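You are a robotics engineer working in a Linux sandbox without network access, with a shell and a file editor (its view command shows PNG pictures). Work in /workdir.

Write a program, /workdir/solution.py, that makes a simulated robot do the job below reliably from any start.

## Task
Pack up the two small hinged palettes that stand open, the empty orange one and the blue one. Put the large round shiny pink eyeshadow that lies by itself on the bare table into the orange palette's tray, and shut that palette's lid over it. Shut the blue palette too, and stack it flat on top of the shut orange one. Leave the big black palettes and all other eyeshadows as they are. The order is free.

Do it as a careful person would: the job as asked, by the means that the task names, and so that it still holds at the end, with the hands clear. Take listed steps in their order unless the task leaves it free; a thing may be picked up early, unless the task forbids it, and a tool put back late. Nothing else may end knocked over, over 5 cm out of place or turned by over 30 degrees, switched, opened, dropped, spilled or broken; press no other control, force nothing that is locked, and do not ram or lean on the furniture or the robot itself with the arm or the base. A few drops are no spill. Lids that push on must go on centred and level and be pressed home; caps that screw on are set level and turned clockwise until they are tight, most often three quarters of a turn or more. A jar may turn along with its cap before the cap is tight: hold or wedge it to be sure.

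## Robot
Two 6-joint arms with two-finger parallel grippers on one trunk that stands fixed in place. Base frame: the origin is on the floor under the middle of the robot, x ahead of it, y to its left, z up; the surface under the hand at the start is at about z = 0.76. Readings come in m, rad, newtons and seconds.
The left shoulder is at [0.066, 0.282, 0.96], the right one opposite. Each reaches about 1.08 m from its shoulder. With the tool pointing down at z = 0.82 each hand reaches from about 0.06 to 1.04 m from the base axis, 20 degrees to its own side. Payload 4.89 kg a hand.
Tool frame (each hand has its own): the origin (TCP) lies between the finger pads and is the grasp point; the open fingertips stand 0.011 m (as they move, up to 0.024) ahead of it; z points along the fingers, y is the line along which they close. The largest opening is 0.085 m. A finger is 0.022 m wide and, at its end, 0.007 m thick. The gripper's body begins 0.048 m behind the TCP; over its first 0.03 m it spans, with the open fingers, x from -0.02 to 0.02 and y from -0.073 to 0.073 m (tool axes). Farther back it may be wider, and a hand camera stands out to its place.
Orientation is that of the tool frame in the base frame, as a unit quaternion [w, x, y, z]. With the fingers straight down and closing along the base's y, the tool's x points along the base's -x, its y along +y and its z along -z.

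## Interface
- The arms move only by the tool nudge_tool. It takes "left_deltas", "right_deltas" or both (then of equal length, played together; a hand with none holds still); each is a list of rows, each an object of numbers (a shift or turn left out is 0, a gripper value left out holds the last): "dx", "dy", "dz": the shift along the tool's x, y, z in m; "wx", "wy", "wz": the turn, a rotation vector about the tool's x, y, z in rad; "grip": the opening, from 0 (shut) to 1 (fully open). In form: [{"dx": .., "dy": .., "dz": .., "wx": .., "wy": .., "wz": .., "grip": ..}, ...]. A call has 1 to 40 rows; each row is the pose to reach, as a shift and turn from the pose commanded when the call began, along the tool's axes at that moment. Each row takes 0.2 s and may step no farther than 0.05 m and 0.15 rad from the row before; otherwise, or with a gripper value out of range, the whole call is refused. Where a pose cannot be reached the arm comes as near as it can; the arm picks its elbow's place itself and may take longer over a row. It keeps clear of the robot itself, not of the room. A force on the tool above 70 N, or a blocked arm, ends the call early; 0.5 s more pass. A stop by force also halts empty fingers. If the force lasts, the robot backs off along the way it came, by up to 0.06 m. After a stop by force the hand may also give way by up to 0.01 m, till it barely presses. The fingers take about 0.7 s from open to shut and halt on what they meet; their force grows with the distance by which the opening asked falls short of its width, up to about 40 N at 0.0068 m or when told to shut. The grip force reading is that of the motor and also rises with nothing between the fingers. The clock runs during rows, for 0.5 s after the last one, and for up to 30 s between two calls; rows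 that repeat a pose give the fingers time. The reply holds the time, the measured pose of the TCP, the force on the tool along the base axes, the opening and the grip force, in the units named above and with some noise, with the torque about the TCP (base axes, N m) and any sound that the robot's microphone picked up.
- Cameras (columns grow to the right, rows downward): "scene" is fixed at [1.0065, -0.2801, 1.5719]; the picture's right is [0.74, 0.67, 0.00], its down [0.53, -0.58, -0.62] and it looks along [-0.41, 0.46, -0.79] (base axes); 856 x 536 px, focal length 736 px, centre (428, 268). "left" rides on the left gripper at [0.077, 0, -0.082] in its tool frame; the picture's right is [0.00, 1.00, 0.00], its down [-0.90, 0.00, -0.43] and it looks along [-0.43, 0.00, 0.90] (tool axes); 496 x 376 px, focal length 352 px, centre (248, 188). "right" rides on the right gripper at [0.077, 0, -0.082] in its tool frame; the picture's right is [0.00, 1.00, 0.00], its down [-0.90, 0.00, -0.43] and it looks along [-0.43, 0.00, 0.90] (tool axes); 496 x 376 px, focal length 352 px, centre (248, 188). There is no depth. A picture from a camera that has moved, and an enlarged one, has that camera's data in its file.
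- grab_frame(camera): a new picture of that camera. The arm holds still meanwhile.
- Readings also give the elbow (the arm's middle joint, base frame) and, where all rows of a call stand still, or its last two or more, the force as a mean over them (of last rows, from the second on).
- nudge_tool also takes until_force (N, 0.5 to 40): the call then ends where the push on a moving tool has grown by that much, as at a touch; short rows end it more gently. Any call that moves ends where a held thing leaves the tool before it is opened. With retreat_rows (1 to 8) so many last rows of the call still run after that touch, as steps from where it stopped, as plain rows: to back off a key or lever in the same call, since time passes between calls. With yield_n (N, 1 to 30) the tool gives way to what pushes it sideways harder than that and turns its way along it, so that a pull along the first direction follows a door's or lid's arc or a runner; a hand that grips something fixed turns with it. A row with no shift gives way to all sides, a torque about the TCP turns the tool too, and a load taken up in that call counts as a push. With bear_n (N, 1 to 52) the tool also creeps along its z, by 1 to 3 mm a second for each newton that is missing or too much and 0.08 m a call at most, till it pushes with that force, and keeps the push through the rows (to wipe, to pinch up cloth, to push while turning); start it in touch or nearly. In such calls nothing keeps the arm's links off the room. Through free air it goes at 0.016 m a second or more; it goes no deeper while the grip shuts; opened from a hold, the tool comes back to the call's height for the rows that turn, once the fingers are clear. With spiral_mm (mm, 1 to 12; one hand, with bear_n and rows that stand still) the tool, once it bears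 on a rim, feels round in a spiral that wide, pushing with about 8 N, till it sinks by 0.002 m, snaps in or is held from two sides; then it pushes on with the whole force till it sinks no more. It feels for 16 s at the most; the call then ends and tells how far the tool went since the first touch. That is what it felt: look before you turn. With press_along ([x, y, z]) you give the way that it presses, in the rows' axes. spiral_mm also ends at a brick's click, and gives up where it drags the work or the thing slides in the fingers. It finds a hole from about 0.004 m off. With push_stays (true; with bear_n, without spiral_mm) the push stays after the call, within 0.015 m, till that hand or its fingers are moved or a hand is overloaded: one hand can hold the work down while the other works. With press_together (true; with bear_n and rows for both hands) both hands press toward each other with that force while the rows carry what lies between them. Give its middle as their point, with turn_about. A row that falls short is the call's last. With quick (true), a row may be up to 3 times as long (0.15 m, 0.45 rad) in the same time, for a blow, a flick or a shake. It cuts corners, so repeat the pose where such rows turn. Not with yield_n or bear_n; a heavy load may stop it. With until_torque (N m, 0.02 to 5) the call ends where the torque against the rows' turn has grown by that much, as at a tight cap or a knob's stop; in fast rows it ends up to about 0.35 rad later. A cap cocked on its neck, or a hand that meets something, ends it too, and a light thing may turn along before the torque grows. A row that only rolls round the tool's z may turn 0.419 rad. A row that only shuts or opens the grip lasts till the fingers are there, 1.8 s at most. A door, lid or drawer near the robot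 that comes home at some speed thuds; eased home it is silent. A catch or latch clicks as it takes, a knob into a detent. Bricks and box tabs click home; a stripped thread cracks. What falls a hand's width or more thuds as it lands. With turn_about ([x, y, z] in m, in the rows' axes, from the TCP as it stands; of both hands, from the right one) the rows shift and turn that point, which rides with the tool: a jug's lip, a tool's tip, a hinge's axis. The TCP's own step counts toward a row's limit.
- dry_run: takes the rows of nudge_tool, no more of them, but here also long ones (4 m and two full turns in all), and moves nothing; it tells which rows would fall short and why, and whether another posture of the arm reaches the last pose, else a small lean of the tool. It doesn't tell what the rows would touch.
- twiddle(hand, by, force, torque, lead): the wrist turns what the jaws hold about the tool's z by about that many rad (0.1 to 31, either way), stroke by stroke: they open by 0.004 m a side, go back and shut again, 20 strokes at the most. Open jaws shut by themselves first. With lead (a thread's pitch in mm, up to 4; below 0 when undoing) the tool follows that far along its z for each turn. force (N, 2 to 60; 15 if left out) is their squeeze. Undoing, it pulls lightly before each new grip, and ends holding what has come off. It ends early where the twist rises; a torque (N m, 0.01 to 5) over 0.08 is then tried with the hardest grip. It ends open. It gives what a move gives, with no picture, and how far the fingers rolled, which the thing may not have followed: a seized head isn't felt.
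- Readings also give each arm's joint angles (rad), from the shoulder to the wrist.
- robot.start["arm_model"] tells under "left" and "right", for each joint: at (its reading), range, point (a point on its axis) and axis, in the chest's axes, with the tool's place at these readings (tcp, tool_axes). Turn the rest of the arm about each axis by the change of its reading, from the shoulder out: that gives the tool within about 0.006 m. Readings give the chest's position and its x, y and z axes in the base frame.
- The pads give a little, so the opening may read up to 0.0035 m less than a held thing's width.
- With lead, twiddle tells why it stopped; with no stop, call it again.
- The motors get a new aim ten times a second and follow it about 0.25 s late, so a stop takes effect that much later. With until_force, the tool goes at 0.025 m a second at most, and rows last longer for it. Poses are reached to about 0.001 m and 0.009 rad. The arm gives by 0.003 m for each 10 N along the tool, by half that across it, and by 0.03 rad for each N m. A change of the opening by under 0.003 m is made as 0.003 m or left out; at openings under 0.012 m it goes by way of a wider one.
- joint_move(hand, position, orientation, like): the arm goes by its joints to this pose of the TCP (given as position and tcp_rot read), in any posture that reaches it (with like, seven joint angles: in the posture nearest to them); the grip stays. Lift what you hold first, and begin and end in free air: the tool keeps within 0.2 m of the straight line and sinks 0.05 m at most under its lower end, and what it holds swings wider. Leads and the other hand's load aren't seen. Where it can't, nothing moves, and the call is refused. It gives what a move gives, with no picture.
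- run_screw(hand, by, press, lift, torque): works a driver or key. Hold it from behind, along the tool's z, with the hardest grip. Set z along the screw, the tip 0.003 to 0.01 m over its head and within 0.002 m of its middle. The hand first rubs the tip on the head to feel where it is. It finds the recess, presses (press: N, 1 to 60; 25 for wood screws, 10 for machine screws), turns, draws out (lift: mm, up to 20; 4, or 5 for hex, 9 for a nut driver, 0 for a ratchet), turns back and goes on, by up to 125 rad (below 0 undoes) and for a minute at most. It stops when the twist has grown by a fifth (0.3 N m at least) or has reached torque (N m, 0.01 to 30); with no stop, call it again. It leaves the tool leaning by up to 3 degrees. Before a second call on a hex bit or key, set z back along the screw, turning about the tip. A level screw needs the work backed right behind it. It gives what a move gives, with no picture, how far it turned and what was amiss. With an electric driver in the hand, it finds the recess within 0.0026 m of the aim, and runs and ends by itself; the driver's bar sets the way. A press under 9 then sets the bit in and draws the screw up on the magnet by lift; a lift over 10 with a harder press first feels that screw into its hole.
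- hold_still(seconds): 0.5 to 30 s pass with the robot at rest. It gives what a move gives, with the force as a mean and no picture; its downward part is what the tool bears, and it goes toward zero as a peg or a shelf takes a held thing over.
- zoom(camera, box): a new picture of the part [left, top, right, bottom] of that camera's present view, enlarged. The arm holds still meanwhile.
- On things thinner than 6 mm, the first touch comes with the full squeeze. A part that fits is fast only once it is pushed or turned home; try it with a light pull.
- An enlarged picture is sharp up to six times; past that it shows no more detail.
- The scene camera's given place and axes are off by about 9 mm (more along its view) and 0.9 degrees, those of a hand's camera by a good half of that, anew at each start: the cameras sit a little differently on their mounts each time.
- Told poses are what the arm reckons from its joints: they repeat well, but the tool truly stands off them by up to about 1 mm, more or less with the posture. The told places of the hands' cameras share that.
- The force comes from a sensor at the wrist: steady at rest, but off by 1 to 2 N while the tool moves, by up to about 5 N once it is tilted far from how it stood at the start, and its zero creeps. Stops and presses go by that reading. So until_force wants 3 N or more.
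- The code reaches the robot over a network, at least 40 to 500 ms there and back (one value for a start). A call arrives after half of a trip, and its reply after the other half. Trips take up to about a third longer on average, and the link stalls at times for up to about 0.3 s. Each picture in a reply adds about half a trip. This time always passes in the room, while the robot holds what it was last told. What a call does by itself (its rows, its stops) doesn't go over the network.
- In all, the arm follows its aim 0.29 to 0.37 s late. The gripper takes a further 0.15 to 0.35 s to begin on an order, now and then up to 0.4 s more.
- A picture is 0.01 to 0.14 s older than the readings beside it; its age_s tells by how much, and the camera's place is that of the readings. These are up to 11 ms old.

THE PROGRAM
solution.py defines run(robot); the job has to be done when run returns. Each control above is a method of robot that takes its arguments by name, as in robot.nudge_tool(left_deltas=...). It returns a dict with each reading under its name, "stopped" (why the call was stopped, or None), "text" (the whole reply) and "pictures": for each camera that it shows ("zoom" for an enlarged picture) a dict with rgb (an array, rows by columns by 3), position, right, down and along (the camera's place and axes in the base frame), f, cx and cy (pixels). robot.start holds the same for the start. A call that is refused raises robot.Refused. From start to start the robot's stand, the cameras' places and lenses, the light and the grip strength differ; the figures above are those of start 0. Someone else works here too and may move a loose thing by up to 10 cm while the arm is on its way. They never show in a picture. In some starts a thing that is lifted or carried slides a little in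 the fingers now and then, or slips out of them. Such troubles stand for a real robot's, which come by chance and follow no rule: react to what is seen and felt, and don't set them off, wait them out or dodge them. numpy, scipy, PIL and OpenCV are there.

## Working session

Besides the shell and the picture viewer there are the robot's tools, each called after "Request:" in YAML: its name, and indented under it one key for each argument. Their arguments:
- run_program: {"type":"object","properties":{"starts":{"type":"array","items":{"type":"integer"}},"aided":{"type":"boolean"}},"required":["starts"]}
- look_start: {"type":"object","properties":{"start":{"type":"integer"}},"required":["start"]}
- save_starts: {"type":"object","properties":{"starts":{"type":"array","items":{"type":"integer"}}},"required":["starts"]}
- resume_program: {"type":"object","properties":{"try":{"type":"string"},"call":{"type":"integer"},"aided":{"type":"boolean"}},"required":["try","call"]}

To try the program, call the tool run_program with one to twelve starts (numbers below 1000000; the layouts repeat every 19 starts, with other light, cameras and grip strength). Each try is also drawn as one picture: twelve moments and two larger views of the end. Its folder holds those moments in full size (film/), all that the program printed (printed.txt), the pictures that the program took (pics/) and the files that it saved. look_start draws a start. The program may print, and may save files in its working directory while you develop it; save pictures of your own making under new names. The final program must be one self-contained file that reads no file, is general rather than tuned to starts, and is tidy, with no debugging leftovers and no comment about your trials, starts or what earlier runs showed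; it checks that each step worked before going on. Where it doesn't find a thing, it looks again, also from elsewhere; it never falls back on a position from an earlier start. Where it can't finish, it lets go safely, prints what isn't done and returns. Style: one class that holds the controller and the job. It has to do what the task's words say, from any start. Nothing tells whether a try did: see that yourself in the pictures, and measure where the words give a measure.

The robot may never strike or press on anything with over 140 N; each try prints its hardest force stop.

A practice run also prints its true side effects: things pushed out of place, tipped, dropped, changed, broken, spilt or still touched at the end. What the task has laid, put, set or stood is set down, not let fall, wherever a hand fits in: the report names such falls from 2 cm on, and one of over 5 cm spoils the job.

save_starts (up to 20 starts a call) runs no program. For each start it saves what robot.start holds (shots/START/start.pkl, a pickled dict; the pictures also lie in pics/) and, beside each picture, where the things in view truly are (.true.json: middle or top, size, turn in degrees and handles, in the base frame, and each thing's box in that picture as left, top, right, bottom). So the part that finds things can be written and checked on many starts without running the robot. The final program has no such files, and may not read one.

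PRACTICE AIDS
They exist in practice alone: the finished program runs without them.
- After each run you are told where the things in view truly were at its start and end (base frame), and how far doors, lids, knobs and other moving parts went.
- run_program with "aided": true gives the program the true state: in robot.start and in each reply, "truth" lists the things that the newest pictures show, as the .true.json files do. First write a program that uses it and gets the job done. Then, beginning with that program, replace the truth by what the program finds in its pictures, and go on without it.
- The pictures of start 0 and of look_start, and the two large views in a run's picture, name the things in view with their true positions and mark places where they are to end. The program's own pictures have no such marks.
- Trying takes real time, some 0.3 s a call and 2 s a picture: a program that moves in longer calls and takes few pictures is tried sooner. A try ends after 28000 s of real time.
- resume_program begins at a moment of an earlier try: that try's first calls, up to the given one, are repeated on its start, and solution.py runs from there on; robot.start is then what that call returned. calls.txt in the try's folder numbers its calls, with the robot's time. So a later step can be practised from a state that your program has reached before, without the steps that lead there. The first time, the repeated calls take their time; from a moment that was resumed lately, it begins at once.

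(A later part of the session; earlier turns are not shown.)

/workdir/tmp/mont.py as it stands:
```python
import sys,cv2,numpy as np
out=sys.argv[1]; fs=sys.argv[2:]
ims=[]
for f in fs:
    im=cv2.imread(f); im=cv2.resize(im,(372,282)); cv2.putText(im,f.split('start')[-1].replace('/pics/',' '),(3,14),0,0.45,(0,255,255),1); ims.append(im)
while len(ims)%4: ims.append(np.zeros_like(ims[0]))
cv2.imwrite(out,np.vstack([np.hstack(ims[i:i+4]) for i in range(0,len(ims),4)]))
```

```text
truly, at the start (base frame, m): round salmon metallic eyeshadow middle [0.608, -0.17, 0.762], turned -135.0 degrees; nine-pan palette top [0.7, -0.035, 0.764], turned -45.0 degrees; nine-pan palette lid middle [0.745, 0.009, 0.827], turned to 88.0 degrees (shut 0.0, open 180.0); ocean palette lid middle [0.897, 0.162, 0.809], turned to 100.1 degrees (shut 0.0, open 150.0); ocean palette middle [0.863, 0.127, 0.765], turned -135.0 degrees; nine-pan palette middle [0.7, -0.035, 0.765], turned -135.0 degrees; release button of the pan lifter middle [0.682, -0.329, 0.88], slid to -0.0 (shut 0.0, open 0.01); magnetic pan lifter middle [0.682, -0.329, 0.822], turned -135.0 degrees; face cloth middle [0.424, -0.321, 0.763], its own corners [[0.427, -0.173, 0.763], [0.279, -0.313, 0.763], [0.42, -0.462, 0.763], [0.568, -0.323, 0.764]], 100% lying open; lifter stand middle [0.682, -0.329, 0.782], turned -135.0 degrees; shader brush middle [0.582, -0.444, 0.784], turned -45.0 degrees; swatch tile middle [0.64, -0.4, 0.763], turned -135.0 degrees; nine-pan palette spine middle [0.742, 0.006, 0.766], turned to 46.0 degrees (shut 0.0, open 90.0); blending brush middle [0.564, -0.462, 0.784], turned -45.0 degrees; brush rest middle [0.573, -0.453, 0.773], turned -135.0 degrees
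truly, at the end (base frame, m): nine-pan palette top [0.7, -0.035, 0.764], turned -45.0 degrees; nine-pan palette lid middle [0.7, -0.035, 0.773], turned to -0.0 degrees (shut 0.0, open 180.0); ocean palette lid middle [0.702, -0.034, 0.787], turned to -0.0 degrees (shut 0.0, open 150.0); ocean palette middle [0.702, -0.034, 0.779], turned -135.0 degrees; nine-pan palette middle [0.7, -0.035, 0.765], turned -135.0 degrees; nine-pan palette spine middle [0.739, 0.004, 0.768], turned to 90.0 degrees (shut 0.0, open 90.0); round olive shimmer eyeshadow middle [0.85, -0.147, 0.766], turned -135.0 degrees; round olive satin eyeshadow middle [0.87, -0.13, 0.766], turned -135.0 degrees; square fern green matte eyeshadow middle [0.886, -0.108, 0.766], turned -135.0 degrees; round khaki glitter eyeshadow middle [0.868, -0.166, 0.766], turned -135.0 degrees; round jade satin eyeshadow middle [0.912, -0.096, 0.766], turned -135.0 degrees; round mustard satin eyeshadow middle [0.923, -0.072, 0.766], turned -135.0 degrees; square moss matte eyeshadow middle [0.892, -0.151, 0.766], turned -126.0 degrees; round leaf green satin eyeshadow middle [0.906, -0.127, 0.766], turned -135.0 degrees; release button of the pan lifter middle [0.682, -0.329, 0.88], slid to -0.0 (shut 0.0, open 0.01); round olive metallic eyeshadow middle [0.887, -0.184, 0.766], turned -135.0 degrees
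truly, parts that move: nine-pan palette lid turns from 0 (shut) to 180 (open) degrees: 88 at the start, -0 to 88.4 on the way, -0 at the end; ocean palette lid turns from 0 (shut) to 150 (open) degrees: 100.1 at the start, -0 to 100.1 on the way, -0 at the end; release button of the pan lifter slides from 0 (shut) to 10 (open) mm: -0 at the start, -0 to -0 on the way, -0 at the end; nine-pan palette spine turns from 0 (shut) to 90 (open) degrees: 46 at the start, 45.8 to 90 on the way, 90 at the end
Done: both palettes are shut and stacked, with the eyeshadow inside.

start 136: the program ran to its end; ended at 167 s after 93 calls; force stops 0; side effects: none; picture: runs/025_start136/film.png
truly, at the start (base frame, m): round salmon metallic eyeshadow middle [0.643, -0.134, 0.762], turned -135.0 degrees; nine-pan palette top [0.735, 0.0, 0.764], turned -45.0 degrees; nine-pan palette lid middle [0.78, 0.045, 0.827], turned to 88.0 degrees (shut 0.0, open 180.0); ocean palette lid middle [0.933, 0.197, 0.809], turned to 100.1 degrees (shut 0.0, open 150.0); ocean palette middle [0.898, 0.163, 0.765], turned -135.0 degrees; nine-pan palette middle [0.735, 0.0, 0.765], turned -135.0 degrees; magnetic pan lifter middle [0.718, -0.293, 0.822], turned -135.0 degrees; face cloth middle [0.46, -0.286, 0.763], its own corners [[0.463, -0.137, 0.763], [0.315, -0.277, 0.763], [0.455, -0.427, 0.763], [0.603, -0.287, 0.764]], 100% lying open; lifter stand middle [0.718, -0.293, 0.782], turned -135.0 degrees; shader brush middle [0.618, -0.408, 0.784], turned -45.0 degrees; swatch tile middle [0.675, -0.364, 0.763], turned -135.0 degrees; blending brush middle [0.6, -0.426, 0.784], turned -45.0 degrees; brush rest middle [0.608, -0.417, 0.773], turned -135.0 degrees
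truly, at the end (base frame, m): nine-pan palette top [0.735, 0.0, 0.764], turned -45.0 degrees; nine-pan palette lid middle [0.735, 0.0, 0.773], turned to -0.0 degrees (shut 0.0, open 180.0); ocean palette lid middle [0.737, 0.0, 0.787], turned to -0.0 degrees (shut 0.0, open 150.0); ocean palette middle [0.737, 0.0, 0.779], turned -135.0 degrees; nine-pan palette middle [0.735, 0.0, 0.765], turned -135.0 degrees; nine-pan palette spine middle [0.774, 0.039, 0.768], turned to 90.0 degrees (shut 0.0, open 90.0); round olive shimmer eyeshadow middle [0.885, -0.111, 0.766], turned -135.0 degrees; round olive satin eyeshadow middle [0.906, -0.094, 0.766], turned -135.0 degrees; square fern green matte eyeshadow middle [0.922, -0.073, 0.766], turned -135.0 degrees; round khaki glitter eyeshadow middle [0.903, -0.13, 0.766], turned -135.0 degrees; round jade satin eyeshadow middle [0.947, -0.061, 0.766], turned -135.0 degrees; square moss matte eyeshadow middle [0.927, -0.115, 0.766], turned -126.0 degrees; round mustard satin eyeshadow middle [0.958, -0.036, 0.766], turned -135.0 degrees; round leaf green satin eyeshadow middle [0.941, -0.092, 0.766], turned -135.0 degrees; round olive metallic eyeshadow middle [0.922, -0.149, 0.766], turned -135.0 degrees; round chartreuse shimmer eyeshadow middle [0.977, -0.018, 0.766], turned -135.0 degrees
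truly, parts that move: nine-pan palette lid turns from 0 (shut) to 180 (open) degrees: 88 at the start, -0 to 88.5 on the way, -0 at the end; ocean palette lid turns from 0 (shut) to 150 (open) degrees: 100.1 at the start, -0 to 100.1 on the way, -0 at the end; nine-pan palette spine turns from 0 (shut) to 90 (open) degrees: 46 at the start, 45.8 to 90 on the way, 90 at the end
The blue palette is not where it was; looking again.
Done: both palettes are shut and stacked, with the eyeshadow inside.

start 137: the program ran to its end; ended at 155 s after 81 calls; force stops 0; side effects: none; picture: runs/025_start137/film.png
truly, at the start (base frame, m): round salmon metallic eyeshadow middle [0.573, -0.134, 0.762], turned -135.0 degrees; nine-pan palette top [0.665, 0.0, 0.764], turned -45.0 degrees; nine-pan palette lid middle [0.709, 0.045, 0.827], turned to 88.0 degrees (shut 0.0, open 180.0); ocean palette lid middle [0.862, 0.197, 0.809], turned to 100.1 degrees (shut 0.0, open 150.0); ocean palette middle [0.827, 0.163, 0.765], turned -135.0 degrees; nine-pan palette middle [0.665, 0.0, 0.765], turned -135.0 degrees; release button of the pan lifter middle [0.647, -0.293, 0.88], slid to -0.0 (shut 0.0, open 0.01); magnetic pan lifter middle [0.647, -0.293, 0.822], turned -135.0 degrees; lifter stand middle [0.647, -0.293, 0.782], turned -135.0 degrees; swatch tile middle [0.605, -0.364, 0.763], turned -135.0 degrees; shader brush middle [0.547, -0.408, 0.784], turned -45.0 degrees; button of the alcohol mister middle [0.771, -0.467, 0.883], slid to -0.0 (shut 0.0, open 0.006); blending brush middle [0.529, -0.426, 0.784], turned -45.0 degrees; brush rest middle [0.537, -0.417, 0.773], turned -135.0 degrees; face cloth middle [0.389, -0.286, 0.763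], its own corners [[0.392, -0.137, 0.763], [0.244, -0.277, 0.763], [0.384, -0.427, 0.763], [0.532, -0.287, 0.764]], 100% lying open; nine-pan palette spine middle [0.706, 0.042, 0.766], turned to 46.0 degrees (shut 0.0, open 90.0)
truly, at the end (base frame, m): nine-pan palette top [0.664, 0.0, 0.764], turned -45.0 degrees; nine-pan palette lid middle [0.664, 0.0, 0.773], turned to -0.0 degrees (shut 0.0, open 180.0); ocean palette lid middle [0.666, 0.001, 0.787], turned to -0.0 degrees (shut 0.0, open 150.0); ocean palette middle [0.666, 0.001, 0.779], turned -135.0 degrees; nine-pan palette middle [0.664, 0.0, 0.765], turned -135.0 degrees; nine-pan palette spine middle [0.704, 0.039, 0.768], turned to 90.0 degrees (shut 0.0, open 90.0); round olive shimmer eyeshadow middle [0.814, -0.111, 0.766], turned -135.0 degrees; round olive satin eyeshadow middle [0.835, -0.094, 0.766], turned -135.0 degrees; square fern green matte eyeshadow middle [0.851, -0.073, 0.766], turned -135.0 degrees; round khaki glitter eyeshadow middle [0.832, -0.13, 0.766], turned -135.0 degrees; round jade satin eyeshadow middle [0.877, -0.061, 0.766], turned -135.0 degrees; square moss matte eyeshadow middle [0.856, -0.115, 0.766], turned -126.0 degrees; round mustard satin eyeshadow middle [0.887, -0.036, 0.766], turned -135.0 degrees; round leaf green satin eyeshadow middle [0.87, -0.092, 0.766], turned -135.0 degrees; round olive metallic eyeshadow middle [0.851, -0.149, 0.766], turned -135.0 degrees; round chartreuse shimmer eyeshadow middle [0.906, -0.018, 0.766], turned -135.0 degrees
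truly, parts that move: nine-pan palette lid turns from 0 (shut) to 180 (open) degrees: 88 at the start, -0 to 88.5 on the way, -0 at the end; ocean palette lid turns from 0 (shut) to 150 (open) degrees: 100.1 at the start, -0 to 100.1 on the way, -0 at the end; release button of the pan lifter slides from 0 (shut) to 10 (open) mm: -0 at the start, -0 to -0 on the way, -0 at the end; button of the alcohol mister slides from 0 (shut) to 6 (open) mm: -0 at the start, -0 to -0 on the way, -0 at the end; nine-pan palette spine turns from 0 (shut) to 90 (open) degrees: 46 at the start, 45.7 to 90 on the way, 90 at the end
Done: both palettes are shut and stacked, with the eyeshadow inside.

start 138: the program ran to its end; ended at 158 s after 82 calls; force stops 0; side effects: none; picture: runs/025_start138/film.png
truly, at the start (base frame, m): round salmon metallic eyeshadow middle [0.608, -0.17, 0.762], turned -135.0 degrees; nine-pan palette top [0.7, -0.035, 0.764], turned -45.0 degrees; nine-pan palette lid middle [0.745, 0.01, 0.827], turned to 88.0 degrees (shut 0.0, open 180.0); ocean palette lid middle [0.897, 0.162, 0.809], turned to 100.1 degrees (shut 0.0, open 150.0); ocean palette middle [0.863, 0.127, 0.765], turned -135.0 degrees; nine-pan palette middle [0.7, -0.035, 0.765], turned -135.0 degrees; release button of the pan lifter middle [0.682, -0.329, 0.88], slid to -0.0 (shut 0.0, open 0.01); magnetic pan lifter middle [0.682, -0.329, 0.822], turned -135.0 degrees; lifter stand middle [0.682, -0.329, 0.782], turned -135.0 degrees; swatch tile middle [0.64, -0.399, 0.763], turned -135.0 degrees; shader brush middle [0.582, -0.443, 0.784], turned -45.0 degrees; blending brush middle [0.564, -0.462, 0.784], turned -45.0 degrees; brush rest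 middle [0.573, -0.452, 0.773], turned -135.0 degrees; round olive shimmer eyeshadow middle [0.85, -0.146, 0.766], turned -135.0 degrees; face cloth middle [0.425, -0.321, 0.763], its own corners [[0.428, -0.173, 0.763], [0.279, -0.313, 0.763], [0.42, -0.462, 0.763], [0.568, -0.322, 0.764]], 100% lying open; round khaki glitter eyeshadow middle [0.868, -0.165, 0.766], turned -135.0 degrees
truly, at the end (base frame, m): nine-pan palette top [0.698, -0.035, 0.764], turned -45.0 degrees; nine-pan palette lid middle [0.698, -0.035, 0.773], turned to -0.0 degrees (shut 0.0, open 180.0); ocean palette lid middle [0.698, -0.033, 0.787], turned to -0.0 degrees (shut 0.0, open 150.0); ocean palette middle [0.698, -0.033, 0.779], turned -135.0 degrees; nine-pan palette middle [0.698, -0.035, 0.765], turned -135.0 degrees; nine-pan palette spine middle [0.737, 0.004, 0.768], turned to 90.0 degrees (shut 0.0, open 90.0); round olive shimmer eyeshadow middle [0.85, -0.146, 0.766], turned -135.0 degrees; round olive satin eyeshadow middle [0.87, -0.13, 0.766], turned -135.0 degrees; square fern green matte eyeshadow middle [0.886, -0.108, 0.766], turned -135.0 degrees; round khaki glitter eyeshadow middle [0.868, -0.165, 0.766], turned -135.0 degrees; round jade satin eyeshadow middle [0.912, -0.096, 0.766], turned -135.0 degrees; square moss matte eyeshadow middle [0.892, -0.151, 0.766], turned -126.0 degrees; round mustard satin eyeshadow middle [0.923, -0.072, 0.766], turned -135.0 degrees; release button of the pan lifter middle [0.682, -0.329, 0.88], slid to -0.0 (shut 0.0, open 0.01); round leaf green satin eyeshadow middle [0.906, -0.127, 0.766], turned -135.0 degrees; round olive metallic eyeshadow middle [0.887, -0.184, 0.766], turned -135.0 degrees
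truly, parts that move: nine-pan palette lid turns from 0 (shut) to 180 (open) degrees: 88 at the start, -0 to 89 on the way, -0 at the end; ocean palette lid turns from 0 (shut) to 150 (open) degrees: 100.1 at the start, -0 to 100.1 on the way, -0 at the end; release button of the pan lifter slides from 0 (shut) to 10 (open) mm: -0 at the start, -0 to -0 on the way, -0 at the end; nine-pan palette spine turns from 0 (shut) to 90 (open) degrees: 46 at the start, 45.5 to 90 on the way, 90 at the end
Done: both palettes are shut and stacked, with the eyeshadow inside.

start 139: the program ran to its end; ended at 238 s after 121 calls; force stops 0; side effects: none; picture: runs/025_start139/film.png
truly, at the start (base frame, m): round salmon metallic eyeshadow middle [0.643, -0.134, 0.762], turned -135.0 degrees; nine-pan palette top [0.735, 0.0, 0.764], turned -45.0 degrees; nine-pan palette lid middle [0.78, 0.045, 0.827], turned to 88.0 degrees (shut 0.0, open 180.0); ocean palette lid middle [0.933, 0.197, 0.809], turned to 100.1 degrees (shut 0.0, open 150.0); ocean palette middle [0.898, 0.163, 0.765], turned -135.0 degrees; nine-pan palette middle [0.735, 0.0, 0.765], turned -135.0 degrees; release button of the pan lifter middle [0.718, -0.293, 0.88], slid to -0.0 (shut 0.0, open 0.01); face cloth middle [0.46, -0.286, 0.763], its own corners [[0.463, -0.137, 0.763], [0.315, -0.277, 0.763], [0.455, -0.427, 0.763], [0.603, -0.287, 0.764]], 100% lying open; magnetic pan lifter middle [0.718, -0.293, 0.822], turned -135.0 degrees; shader brush middle [0.618, -0.408, 0.784], turned -45.0 degrees; blending brush middle [0.6, -0.426, 0.784], turned -45.0 degrees; brush rest middle [0.608, -0.417, 0.773], turned -135.0 degrees; lifter stand middle [0.718,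 -0.293, 0.782], turned -135.0 degrees; swatch tile middle [0.675, -0.364, 0.763], turned -135.0 degrees; nine-pan palette spine middle [0.777, 0.042, 0.766], turned to 46.0 degrees (shut 0.0, open 90.0)
truly, at the end (base frame, m): nine-pan palette top [0.735, 0.0, 0.764], turned -45.0 degrees; nine-pan palette lid middle [0.735, 0.0, 0.773], turned to -0.0 degrees (shut 0.0, open 180.0); ocean palette lid middle [0.736, 0.002, 0.787], turned to -0.0 degrees (shut 0.0, open 150.0); ocean palette middle [0.736, 0.002, 0.779], turned -135.0 degrees; nine-pan palette middle [0.735, 0.0, 0.765], turned -135.0 degrees; nine-pan palette spine middle [0.774, 0.039, 0.768], turned to 90.0 degrees (shut 0.0, open 90.0); round olive shimmer eyeshadow middle [0.885, -0.111, 0.766], turned -135.0 degrees; round olive satin eyeshadow middle [0.906, -0.094, 0.766], turned -135.0 degrees; square fern green matte eyeshadow middle [0.922, -0.073, 0.766], turned -135.0 degrees; round khaki glitter eyeshadow middle [0.903, -0.13, 0.766], turned -135.0 degrees; round jade satin eyeshadow middle [0.947, -0.061, 0.766], turned -135.0 degrees; round mustard satin eyeshadow middle [0.958, -0.036, 0.766], turned -135.0 degrees; square moss matte eyeshadow middle [0.927, -0.115, 0.766], turned -126.0 degrees; round leaf green satin eyeshadow middle [0.941, -0.092, 0.766], turned -135.0 degrees; release button of the pan lifter middle [0.718, -0.293, 0.88], slid to -0.0 (shut 0.0, open 0.01); round olive metallic eyeshadow middle [0.922, -0.149, 0.766], turned -135.0 degrees
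truly, parts that move: nine-pan palette lid turns from 0 (shut) to 180 (open) degrees: 88 at the start, -0 to 88.4 on the way, -0 at the end; ocean palette lid turns from 0 (shut) to 150 (open) degrees: 100.1 at the start, -0 to 100.1 on the way, -0 at the end; release button of the pan lifter slides from 0 (shut) to 10 (open) mm: -0 at the start, -0 to -0 on the way, -0 at the end; nine-pan palette spine turns from 0 (shut) to 90 (open) degrees: 46 at the start, 45.8 to 90 on the way, 90 at the end; crocodile grain palette lid turns from 0 (shut) to 180 (open) degrees: 180 at the start, 180 to 180 on the way, 180 at the end; patchwork palette spine turns from 0 (shut) to 90 (open) degrees: 0.6 at the start, 0.6 to 0.6 on the way, 0.6 at the end
The pink eyeshadow did not come all the way; looking again.
The blue palette did not come all the way; looking again.
Done: both palettes are shut and stacked, with the eyeshadow inside.

start 20481: the program ran to its end; ended at 154 s after 87 calls; force stops 0; side effects: none; picture: runs/025_start20481/film.png
truly, at the start (base frame, m): round salmon metallic eyeshadow middle [0.608, -0.17, 0.762], turned -135.0 degrees; nine-pan palette top [0.7, -0.035, 0.764], turned -45.0 degrees; nine-pan palette lid middle [0.745, 0.009, 0.827], turned to 88.0 degrees (shut 0.0, open 180.0); ocean palette lid middle [0.897, 0.162, 0.809], turned to 100.1 degrees (shut 0.0, open 150.0); ocean palette middle [0.863, 0.127, 0.765], turned -135.0 degrees; nine-pan palette middle [0.7, -0.035, 0.765], turned -135.0 degrees; release button of the pan lifter middle [0.682, -0.329, 0.88], slid to -0.0 (shut 0.0, open 0.01); magnetic pan lifter middle [0.682, -0.329, 0.822], turned -135.0 degrees; face cloth middle [0.424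, -0.321, 0.763], its own corners [[0.427, -0.173, 0.763], [0.279, -0.313, 0.763], [0.42, -0.462, 0.763], [0.568, -0.323, 0.764]], 100% lying open; shader brush middle [0.582, -0.444, 0.784], turned -45.0 degrees; lifter stand middle [0.682, -0.329, 0.782], turned -135.0 degrees; blending brush middle [0.564, -0.462, 0.784], turned -45.0 degrees; swatch tile middle [0.64, -0.4, 0.763], turned -135.0 degrees; brush rest middle [0.573, -0.453, 0.773], turned -135.0 degrees; nine-pan palette spine middle [0.742, 0.006, 0.766], turned to 46.0 degrees (shut 0.0, open 90.0)
truly, at the end (base frame, m): nine-pan palette top [0.7, -0.036, 0.764], turned -45.0 degrees; nine-pan palette lid middle [0.7, -0.036, 0.773], turned to -0.0 degrees (shut 0.0, open 180.0); ocean palette lid middle [0.701, -0.035, 0.787], turned to -0.0 degrees (shut 0.0, open 150.0); ocean palette middle [0.701, -0.035, 0.779], turned -135.0 degrees; nine-pan palette middle [0.7, -0.036, 0.765], turned -135.0 degrees; nine-pan palette spine middle [0.739, 0.004, 0.768], turned to 90.0 degrees (shut 0.0, open 90.0); round olive shimmer eyeshadow middle [0.85, -0.147, 0.766], turned -135.0 degrees; round olive satin eyeshadow middle [0.87, -0.13, 0.766], turned -135.0 degrees; square fern green matte eyeshadow middle [0.886, -0.108, 0.766], turned -135.0 degrees; round khaki glitter eyeshadow middle [0.868, -0.166, 0.766], turned -135.0 degrees; round jade satin eyeshadow middle [0.912, -0.096, 0.766], turned -135.0 degrees; square moss matte eyeshadow middle [0.892, -0.151, 0.766], turned -126.0 degrees; round mustard satin eyeshadow middle [0.923, -0.072, 0.766], turned -135.0 degrees; round leaf green satin eyeshadow middle [0.906, -0.127, 0.766], turned -135.0 degrees; round olive metallic eyeshadow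 middle [0.887, -0.184, 0.766], turned -135.0 degrees; round jade satin eyeshadow middle [0.931, -0.115, 0.766], turned -135.0 degrees
truly, parts that move: nine-pan palette lid turns from 0 (shut) to 180 (open) degrees: 88 at the start, -0 to 88.3 on the way, -0 at the end; ocean palette lid turns from 0 (shut) to 150 (open) degrees: 100.1 at the start, -0 to 100.1 on the way, -0 at the end; release button of the pan lifter slides from 0 (shut) to 10 (open) mm: -0 at the start, -0 to -0 on the way, -0 at the end; nine-pan palette spine turns from 0 (shut) to 90 (open) degrees: 46 at the start, 45.9 to 90 on the way, 90 at the end
Done: both palettes are shut and stacked, with the eyeshadow inside.

start 66013: the program ran to its end; ended at 157 s after 83 calls; force stops 0; side effects: none; picture: runs/025_start66013/film.png
truly, at the start (base frame, m): round salmon metallic eyeshadow middle [0.573, -0.134, 0.762], turned -135.0 degrees; nine-pan palette top [0.665, 0.0, 0.764], turned -45.0 degrees; nine-pan palette lid middle [0.709, 0.045, 0.827], turned to 88.0 degrees (shut 0.0, open 180.0); ocean palette lid middle [0.862, 0.198, 0.809], turned to 100.1 degrees (shut 0.0, open 150.0); ocean palette middle [0.827, 0.163, 0.765], turned -135.0 degrees; nine-pan palette middle [0.665, 0.0, 0.765], turned -135.0 degrees; release button of the pan lifter middle [0.647, -0.293, 0.88], slid to -0.0 (shut 0.0, open 0.01); magnetic pan lifter middle [0.647, -0.293, 0.822], turned -135.0 degrees; lifter stand middle [0.647, -0.293, 0.782], turned -135.0 degrees; swatch tile middle [0.605, -0.364, 0.763], turned -135.0 degrees; shader brush middle [0.547, -0.408, 0.784], turned -45.0 degrees; blending brush middle [0.529, -0.426, 0.784], turned -45.0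 degrees; brush rest middle [0.537, -0.417, 0.773], turned -135.0 degrees; alcohol mister middle [0.771, -0.467, 0.817], turned -135.0 degrees; round olive shimmer eyeshadow middle [0.814, -0.111, 0.766], turned -135.0 degrees; round khaki glitter eyeshadow middle [0.832, -0.13, 0.766], turned -135.0 degrees
truly, at the end (base frame, m): nine-pan palette top [0.665, 0.0, 0.764], turned -45.0 degrees; nine-pan palette lid middle [0.665, 0.0, 0.773], turned to -0.0 degrees (shut 0.0, open 180.0); ocean palette lid middle [0.666, 0.001, 0.787], turned to -0.0 degrees (shut 0.0, open 150.0); ocean palette middle [0.666, 0.001, 0.779], turned -135.0 degrees; nine-pan palette middle [0.665, 0.0, 0.765], turned -135.0 degrees; nine-pan palette spine middle [0.704, 0.039, 0.768], turned to 90.0 degrees (shut 0.0, open 90.0); round olive shimmer eyeshadow middle [0.814, -0.111, 0.766], turned -135.0 degrees; round olive satin eyeshadow middle [0.835, -0.094, 0.766], turned -135.0 degrees; square fern green matte eyeshadow middle [0.851, -0.073, 0.766], turned -135.0 degrees; round khaki glitter eyeshadow middle [0.832, -0.13, 0.766], turned -135.0 degrees; round jade satin eyeshadow middle [0.877, -0.061, 0.766], turned -135.0 degrees; square moss matte eyeshadow middle [0.857, -0.115, 0.766], turned -126.0 degrees; round mustard satin eyeshadow middle [0.887, -0.036, 0.766], turned -135.0 degrees; round leaf green satin eyeshadow middle [0.87, -0.091, 0.766], turned -135.0 degrees; round olive metallic eyeshadow middle [0.851, -0.149, 0.766], turned -135.0 degrees; round jade satin eyeshadow middle [0.895, -0.08, 0.766], turned -135.0 degrees
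truly, parts that move: nine-pan palette lid turns from 0 (shut) to 180 (open) degrees: 88 at the start, -0 to 88.6 on the way, -0 at the end; ocean palette lid turns from 0 (shut) to 150 (open) degrees: 100.1 at the start, -0 to 100.1 on the way, -0 at the end; release button of the pan lifter slides from 0 (shut) to 10 (open) mm: -0 at the start, -0 to -0 on the way, -0 at the end; nine-pan palette spine turns from 0 (shut) to 90 (open) degrees: 46 at the start, 45.7 to 90 on the way, 90 at the end
Done: both palettes are shut and stacked, with the eyeshadow inside.

start 401777: the program ran to its end; ended at 310 s after 156 calls; force stops 0; side effects: none; picture: runs/025_start401777/film.png
truly, at the start (base frame, m): round salmon metallic eyeshadow middle [0.643, -0.134, 0.762], turned -135.0 degrees; nine-pan palette top [0.735, 0.0, 0.764], turned -45.0 degrees; nine-pan palette lid middle [0.78, 0.045, 0.827], turned to 88.0 degrees (shut 0.0, open 180.0); ocean palette lid middle [0.933, 0.197, 0.809], turned to 100.1 degrees (shut 0.0, open 150.0); ocean palette middle [0.898, 0.163, 0.765], turned -135.0 degrees; nine-pan palette middle [0.735, 0.0, 0.765], turned -135.0 degrees; release button of the pan lifter middle [0.718, -0.293, 0.88], slid to -0.0 (shut 0.0, open 0.01); face cloth middle [0.46, -0.286, 0.763], its own corners [[0.463, -0.137, 0.763], [0.315, -0.277, 0.763], [0.455, -0.427, 0.763], [0.603, -0.287, 0.764]], 100% lying open; magnetic pan lifter middle [0.718, -0.293, 0.822], turned -135.0 degrees; shader brush middle [0.618, -0.408, 0.784], turned -45.0 degrees; blending brush middle [0.6, -0.426, 0.784], turned -45.0 degrees; brush rest middle [0.608, -0.417, 0.773], turned -135.0 degrees; lifter stand middle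 [0.718, -0.293, 0.782], turned -135.0 degrees; swatch tile middle [0.675, -0.364, 0.763], turned -135.0 degrees; nine-pan palette spine middle [0.777, 0.042, 0.766], turned to 46.0 degrees (shut 0.0, open 90.0)
truly, at the end (base frame, m): nine-pan palette top [0.733, 0.0, 0.764], turned -45.0 degrees; nine-pan palette lid middle [0.733, 0.0, 0.773], turned to -0.0 degrees (shut 0.0, open 180.0); ocean palette lid middle [0.735, 0.001, 0.787], turned to -0.0 degrees (shut 0.0, open 150.0); ocean palette middle [0.735, 0.001, 0.779], turned -135.0 degrees; nine-pan palette middle [0.733, 0.0, 0.765], turned -135.0 degrees; nine-pan palette spine middle [0.773, 0.039, 0.768], turned to 90.0 degrees (shut 0.0, open 90.0); round olive shimmer eyeshadow middle [0.885, -0.111, 0.766], turned -135.0 degrees; round olive satin eyeshadow middle [0.906, -0.094, 0.766], turned -135.0 degrees; square fern green matte eyeshadow middle [0.922, -0.073, 0.766], turned -135.0 degrees; round khaki glitter eyeshadow middle [0.903, -0.13, 0.766], turned -135.0 degrees; round jade satin eyeshadow middle [0.947, -0.061, 0.766], turned -135.0 degrees; square moss matte eyeshadow middle [0.927, -0.115, 0.766], turned -126.0 degrees; round mustard satin eyeshadow middle [0.958, -0.036, 0.766], turned -135.0 degrees; round leaf green satin eyeshadow middle [0.941, -0.092, 0.766], turned -135.0 degrees; round olive metallic eyeshadow middle [0.922, -0.149, 0.766], turned -135.0 degrees; round jade satin eyeshadow middle [0.966, -0.08, 0.766], turned -135.0 degrees
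truly, parts that move: nine-pan palette lid turns from 0 (shut) to 180 (open) degrees: 88 at the start, -0 to 89.5 on the way, -0 at the end; ocean palette lid turns from 0 (shut) to 150 (open) degrees: 100.1 at the start, -0 to 100.1 on the way, -0 at the end; release button of the pan lifter slides from 0 (shut) to 10 (open) mm: -0 at the start, -0 to -0 on the way, -0 at the end; nine-pan palette spine turns from 0 (shut) to 90 (open) degrees: 46 at the start, 45.2 to 90 on the way, 90 at the end
The pink eyeshadow is not where it was; looking again.
The blue palette did not come all the way; looking again.
The blue palette did not come all the way; looking again.
The blue palette did not come all the way; looking again.
The blue palette did not come all the way; looking again.
Done: both palettes are shut and stacked, with the eyeshadow inside.

start 908264: the program ran to its end; ended at 169 s after 93 calls; force stops 0; side effects: none; picture: runs/025_start908264/film.png
truly, at the start (base frame, m): round salmon metallic eyeshadow middle [0.573, -0.134, 0.762], turned -135.0 degrees; nine-pan palette top [0.665, 0.0, 0.764], turned -45.0 degrees; nine-pan palette lid middle [0.709, 0.045, 0.827], turned to 88.0 degrees (shut 0.0, open 180.0); ocean palette lid middle [0.862, 0.198, 0.809], turned to 100.1 degrees (shut 0.0, open 150.0); ocean palette middle [0.827, 0.163, 0.765], turned -135.0 degrees; nine-pan palette middle [0.665, 0.0, 0.765], turned -135.0 degrees; release button of the pan lifter middle [0.647, -0.293, 0.88], slid to -0.0 (shut 0.0, open 0.01); magnetic pan lifter middle [0.647, -0.293, 0.822], turned -135.0 degrees; lifter stand middle [0.647, -0.293, 0.782], turned -135.0 degrees; face cloth middle [0.389, -0.286, 0.763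], its own corners [[0.392, -0.137, 0.763], [0.244, -0.277, 0.763], [0.385, -0.427, 0.763], [0.532, -0.287, 0.764]], 100% lying open; nine-pan palette spine middle [0.706, 0.042, 0.766], turned to 46.0 degrees (shut 0.0, open 90.0); swatch tile middle [0.605, -0.364, 0.763], turned -135.0 degrees; shader brush middle [0.547, -0.408, 0.784], turned -45.0 degrees; round olive shimmer eyeshadow middle [0.814, -0.111, 0.766], turned -135.0 degrees; round khaki glitter eyeshadow middle [0.832, -0.13, 0.766], turned -135.0 degrees; brush rest middle [0.537, -0.417, 0.773], turned -135.0 degrees
truly, at the end (base frame, m): nine-pan palette top [0.664, 0.0, 0.764], turned -45.0 degrees; nine-pan palette lid middle [0.664, 0.0, 0.773], turned to -0.0 degrees (shut 0.0, open 180.0); ocean palette lid middle [0.666, 0.001, 0.787], turned to -0.0 degrees (shut 0.0, open 150.0); ocean palette middle [0.666, 0.001, 0.779], turned -135.0 degrees; nine-pan palette middle [0.664, 0.0, 0.765], turned -135.0 degrees; nine-pan palette spine middle [0.704, 0.039, 0.768], turned to 90.0 degrees (shut 0.0, open 90.0); round olive shimmer eyeshadow middle [0.814, -0.111, 0.766], turned -135.0 degrees; round olive satin eyeshadow middle [0.835, -0.094, 0.766], turned -135.0 degrees; square fern green matte eyeshadow middle [0.851, -0.073, 0.766], turned -135.0 degrees; round khaki glitter eyeshadow middle [0.832, -0.13, 0.766], turned -135.0 degrees; round jade satin eyeshadow middle [0.877, -0.061, 0.766], turned -135.0 degrees; square moss matte eyeshadow middle [0.857, -0.115, 0.766], turned -126.0 degrees; round mustard satin eyeshadow middle [0.887, -0.036, 0.766], turned -135.0 degrees; round leaf green satin eyeshadow middle [0.87, -0.091, 0.766], turned -135.0 degrees; round olive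 metallic eyeshadow middle [0.851, -0.149, 0.766], turned -135.0 degrees; round jade satin eyeshadow middle [0.895, -0.08, 0.766], turned -135.0 degrees
truly, parts that move: nine-pan palette lid turns from 0 (shut) to 180 (open) degrees: 88 at the start, -0 to 88.6 on the way, -0 at the end; ocean palette lid turns from 0 (shut) to 150 (open) degrees: 100.1 at the start, -0 to 100.1 on the way, -0 at the end; release button of the pan lifter slides from 0 (shut) to 10 (open) mm: -0 at the start, -0 to -0 on the way, -0 at the end; nine-pan palette spine turns from 0 (shut) to 90 (open) degrees: 46 at the start, 45.7 to 90 on the way, 90 at the end
The blue palette is not where it was; looking again.
Done: both palettes are shut and stacked, with the eyeshadow inside.
```

```bash
cd /workdir; r=runs/025_start401777; ls $r; sed -n 78,156p $r/calls.txt | tr '\n' ';'; echo; ls $r/pics | grep png | sed 's/.png//;s/_left/L/;s/_scene/S/' | tr '\n' ' '; python3 tmp/mont.py tmp/m.png $(ls $r/pics/*_left.png | tail -24)
```

```text
calls.txt
film
film.png
pics
printed.txt
solution.py
78 147.2 s grab_frame;79 151.5 s nudge_tool;80 153.8 s nudge_tool;81 155.0 s nudge_tool;82 155.2 s grab_frame;83 161.0 s nudge_tool;84 162.5 s nudge_tool;85 164.3 s nudge_tool;86 165.6 s nudge_tool;87 167.4 s nudge_tool;88 169.5 s nudge_tool;89 170.8 s nudge_tool;90 171.0 s grab_frame;91 176.4 s nudge_tool;92 176.6 s grab_frame;93 181.2 s nudge_tool;94 183.4 s nudge_tool;95 184.7 s nudge_tool;96 184.9 s grab_frame;97 190.7 s nudge_tool;98 192.1 s nudge_tool;99 194.2 s nudge_tool;100 196.2 s nudge_tool;101 197.6 s nudge_tool;102 199.4 s nudge_tool;103 201.5 s nudge_tool;104 202.8 s nudge_tool;105 202.9 s grab_frame;106 205.9 s nudge_tool;107 206.1 s grab_frame;108 211.5 s nudge_tool;109 211.7 s grab_frame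;110 216.1 s nudge_tool;111 218.3 s nudge_tool;112 219.6 s nudge_tool;113 219.8 s grab_frame;114 225.6 s nudge_tool;115 227.7 s nudge_tool;116 229.3 s nudge_tool;117 230.6 s nudge_tool;118 232.4 s nudge_tool;119 234.5 s nudge_tool;120 235.8 s nudge_tool;121 235.9 s grab_frame;122 241.5 s nudge_tool;123 241.7 s grab_frame;124 246.0 s nudge_tool;125 248.2 s nudge_tool;126 249.5 s nudge_tool;127 249.7 s grab_frame;128 255.5 s nudge_tool;129 256.9 s nudge_tool;130 259.0 s nudge_tool;131 260.5 s nudge_tool;132 261.8 s nudge_tool;133 263.6 s nudge_tool;134 265.6 s nudge_tool;135 266.9 s nudge_tool;136 267.1 s grab_frame;137 270.0 s nudge_tool;138 270.2 s grab_frame;139 275.5 s nudge_tool;140 275.7 s grab_frame;141 280.1 s nudge_tool;142 282.3 s nudge_tool;143 283.6 s nudge_tool;144 283.8 s grab_frame;145 289.6 s nudge_tool;146 291.2 s nudge_tool;147 293.3 s nudge_tool;148 296.7 s nudge_tool;149 299.1 s nudge_tool;150 300.5 s nudge_tool;151 302.4 s nudge_tool;152 304.4 s nudge_tool;153 305.7 s nudge_tool;154 305.9 s grab_frame;155 307.5 s grab_frame;156 309.4 s nudge_tool;
000L 000_right 000S 002S 004L 007L 010L 012L 015L 017L 018S 020L 026L 031L 034L 036L 042L 045L 059L 060L 075L 076S 078L 092L 095L 097L 102L 112L 114L 119L 130L 132L 134L 139L 148L 151L 155L 165L 168L 170L 174L 186L 187L 
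```

View /workdir/tmp/m.png

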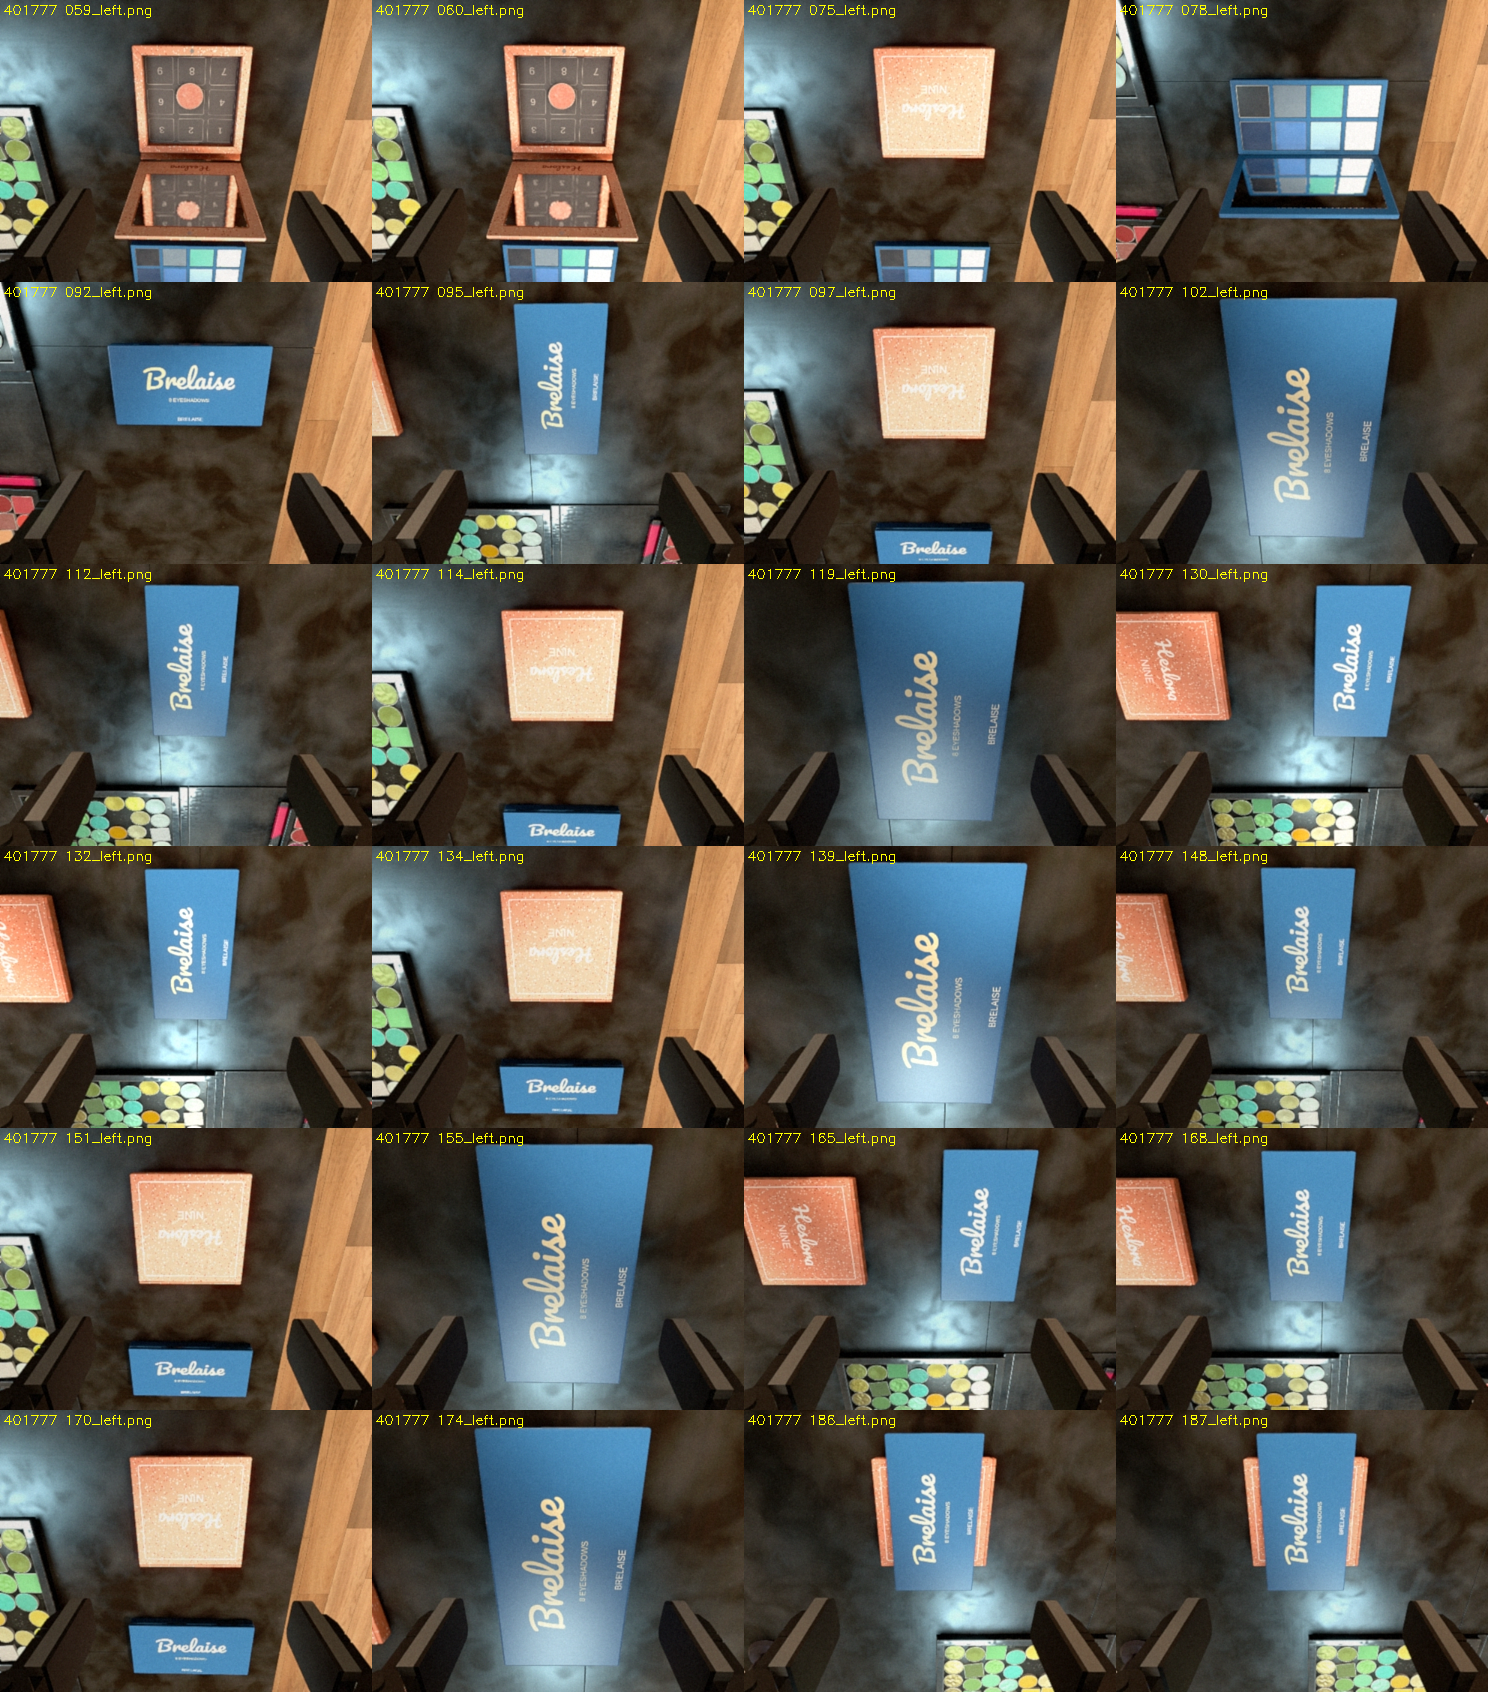

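```bash
cd /workdir; cp main.py tmp/main_v33.py; cat > solution.py <<'E'
def run(robot):
    s = robot.start
    print(s.get("stopped"), "|", s["left_position"], s["left_grip_width"], s["left_gripper_force"], s["left_contact_force"])
    print(s.get("text", "")[:350])
E
```

```text
(no output)
```

Request:
resume_program:
  try: "025_start401777"
  call: 84

```text
start 401777: the program ran to its end; ended at 163 s after 0 calls; force stops 0; side effects: palette ocean is still touched; palette ocean lid is still touched; picture: runs/026_start401777/film.png
truly, at the start (base frame, m): round salmon metallic eyeshadow middle [0.643, -0.134, 0.762], turned -135.0 degrees; nine-pan palette top [0.735, 0.0, 0.764], turned -45.0 degrees; nine-pan palette lid middle [0.78, 0.045, 0.827], turned to 88.0 degrees (shut 0.0, open 180.0); ocean palette lid middle [0.933, 0.197, 0.809], turned to 100.1 degrees (shut 0.0, open 150.0); ocean palette middle [0.898, 0.163, 0.765], turned -135.0 degrees; nine-pan palette middle [0.735, 0.0, 0.765], turned -135.0 degrees; release button of the pan lifter middle [0.718, -0.293, 0.88], slid to -0.0 (shut 0.0, open 0.01); face cloth middle [0.46, -0.286, 0.763], its own corners [[0.463, -0.137, 0.763], [0.315, -0.277, 0.763], [0.455, -0.427, 0.763], [0.603, -0.287, 0.764]], 100% lying open; magnetic pan lifter middle [0.718, -0.293, 0.822], turned -135.0 degrees; shader brush middle [0.618, -0.408, 0.784], turned -45.0 degrees; blending brush middle [0.6, -0.426, 0.784], turned -45.0 degrees; brush rest middle [0.608, -0.417, 0.773], turned -135.0 degrees; lifter stand middle [0.718, -0.293, 0.782], turned -135.0 degrees; swatch tile middle [0.675, -0.364, 0.763], turned -135.0 degrees; nine-pan palette spine middle [0.777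, 0.042, 0.766], turned to 46.0 degrees (shut 0.0, open 90.0)
truly, at the end (base frame, m): nine-pan palette top [0.733, 0.0, 0.764], turned -45.0 degrees; nine-pan palette lid middle [0.733, 0.0, 0.773], turned to -0.0 degrees (shut 0.0, open 180.0); ocean palette lid middle [0.898, 0.163, 0.773], turned to -0.0 degrees (shut 0.0, open 150.0); ocean palette middle [0.898, 0.163, 0.765], turned -135.0 degrees; nine-pan palette middle [0.733, 0.0, 0.765], turned -135.0 degrees; nine-pan palette spine middle [0.773, 0.039, 0.768], turned to 90.0 degrees (shut 0.0, open 90.0); round chartreuse shimmer eyeshadow middle [0.977, -0.018, 0.766], turned -135.0 degrees; round mustard satin eyeshadow middle [0.958, -0.036, 0.766], turned -135.0 degrees; round dusty butter satin eyeshadow middle [0.999, -0.033, 0.766], turned -135.0 degrees; round sand satin eyeshadow middle [1.013, -0.056, 0.766], turned -135.0 degrees; square light mustard satin eyeshadow middle [1.037, -0.07, 0.766], turned -137.0 degrees; crocodile grain palette lid middle [1.18, 0.03, 0.762], turned to 180.0 degrees (shut 0.0, open 180.0); crocodile grain palette middle [1.021, -0.13, 0.766], turned -135.0 degrees; blending brush middle [0.6, -0.426, 0.784], turned -45.0 degrees
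truly, parts that move: nine-pan palette lid turns from 0 (shut) to 180 (open) degrees: 88 at the start, -0 to 89.5 on the way, -0 at the end; ocean palette lid turns from 0 (shut) to 150 (open) degrees: 100.1 at the start, -0 to 100.1 on the way, -0 at the end; release button of the pan lifter slides from 0 (shut) to 10 (open) mm: -0 at the start, -0 to -0 on the way, -0 at the end; nine-pan palette spine turns from 0 (shut) to 90 (open) degrees: 46 at the start, 45.2 to 90 on the way, 90 at the end; crocodile grain palette lid turns from 0 (shut) to 180 (open) degrees: 180 at the start, 180 to 180 on the way, 180 at the end
None | [0.8975, 0.1632, 0.7775] 0.08 29.6 [0.0, 0.3, 0.4]
t: 162.5
left_position: [0.8975, 0.1632, 0.7775]
left_tcp_rot: [0.001, 0.385, 0.923, -0.002]
left_contact_force: [0.0, 0.3, 0.4]
left_mean force: [0.11, 0.13, 0.46]
left_moment: [-0.02, -0.04, 0.02]
left_grip_width: 0.08
left_gripper_force: 29.6
left_joint angles: [0.143, 1.157, 0.0, 0.7, 1.859, 1.567, -0.649]
left_elbow: [0.444, 0.3581, 1.131]
rig
```

Request:
resume_program:
  try: "025_start401777"
  call: 85

```text
start 401777: the program ran to its end; ended at 165 s after 0 calls; force stops 0; side effects: palette ocean is still touched; palette ocean lid is still touched; picture: runs/027_start401777/film.png
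truly, at the start (base frame, m): round salmon metallic eyeshadow middle [0.643, -0.134, 0.762], turned -135.0 degrees; nine-pan palette top [0.735, 0.0, 0.764], turned -45.0 degrees; nine-pan palette lid middle [0.78, 0.045, 0.827], turned to 88.0 degrees (shut 0.0, open 180.0); ocean palette lid middle [0.933, 0.197, 0.809], turned to 100.1 degrees (shut 0.0, open 150.0); ocean palette middle [0.898, 0.163, 0.765], turned -135.0 degrees; nine-pan palette middle [0.735, 0.0, 0.765], turned -135.0 degrees; release button of the pan lifter middle [0.718, -0.293, 0.88], slid to -0.0 (shut 0.0, open 0.01); face cloth middle [0.46, -0.286, 0.763], its own corners [[0.463, -0.137, 0.763], [0.315, -0.277, 0.763], [0.455, -0.427, 0.763], [0.603, -0.287, 0.764]], 100% lying open; magnetic pan lifter middle [0.718, -0.293, 0.822], turned -135.0 degrees; shader brush middle [0.618, -0.408, 0.784], turned -45.0 degrees; blending brush middle [0.6, -0.426, 0.784], turned -45.0 degrees; brush rest middle [0.608, -0.417, 0.773], turned -135.0 degrees; lifter stand middle [0.718, -0.293, 0.782], turned -135.0 degrees; swatch tile middle [0.675, -0.364, 0.763], turned -135.0 degrees; nine-pan palette spine middle [0.777, 0.042, 0.766], turned to 46.0 degrees (shut 0.0, open 90.0)
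truly, at the end (base frame, m): nine-pan palette top [0.733, 0.0, 0.764], turned -45.0 degrees; nine-pan palette lid middle [0.733, 0.0, 0.773], turned to -0.0 degrees (shut 0.0, open 180.0); ocean palette lid middle [0.898, 0.163, 0.796], turned to -0.0 degrees (shut 0.0, open 150.0); ocean palette middle [0.898, 0.163, 0.789], turned -135.0 degrees; nine-pan palette middle [0.733, 0.0, 0.765], turned -135.0 degrees; nine-pan palette spine middle [0.773, 0.039, 0.768], turned to 90.0 degrees (shut 0.0, open 90.0); blending brush middle [0.6, -0.426, 0.784], turned -45.0 degrees
truly, parts that move: nine-pan palette lid turns from 0 (shut) to 180 (open) degrees: 88 at the start, -0 to 88 on the way, -0 at the end; ocean palette lid turns from 0 (shut) to 150 (open) degrees: 100.1 at the start, -0 to 100.1 on the way, -0 at the end; release button of the pan lifter slides from 0 (shut) to 10 (open) mm: -0 at the start, -0 to -0 on the way, -0 at the end; nine-pan palette spine turns from 0 (shut) to 90 (open) degrees: 46 at the start, 46 to 90 on the way, 90 at the end
None | [0.8975, 0.1636, 0.8012] 0.08 30.0 [0.3, 0.2, -1.8]
t: 164.5
left_position: [0.8975, 0.1636, 0.8012]
left_tcp_rot: [-0.001, 0.385, 0.923, 0.004]
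left_contact_force: [0.3, 0.2, -1.8]
left_moment: [-0.03, 0.04, -0.02]
left_grip_width: 0.08
left_gripper_force: 30.0
left_joint angles: [0.147, 1.136, 0.0, 0.682, 1.819, 1.58, -0.646]
left_elbow: [0.4399, 0.3571, 1.139]
right_position: [0.3798, -0.5199, 1.
```

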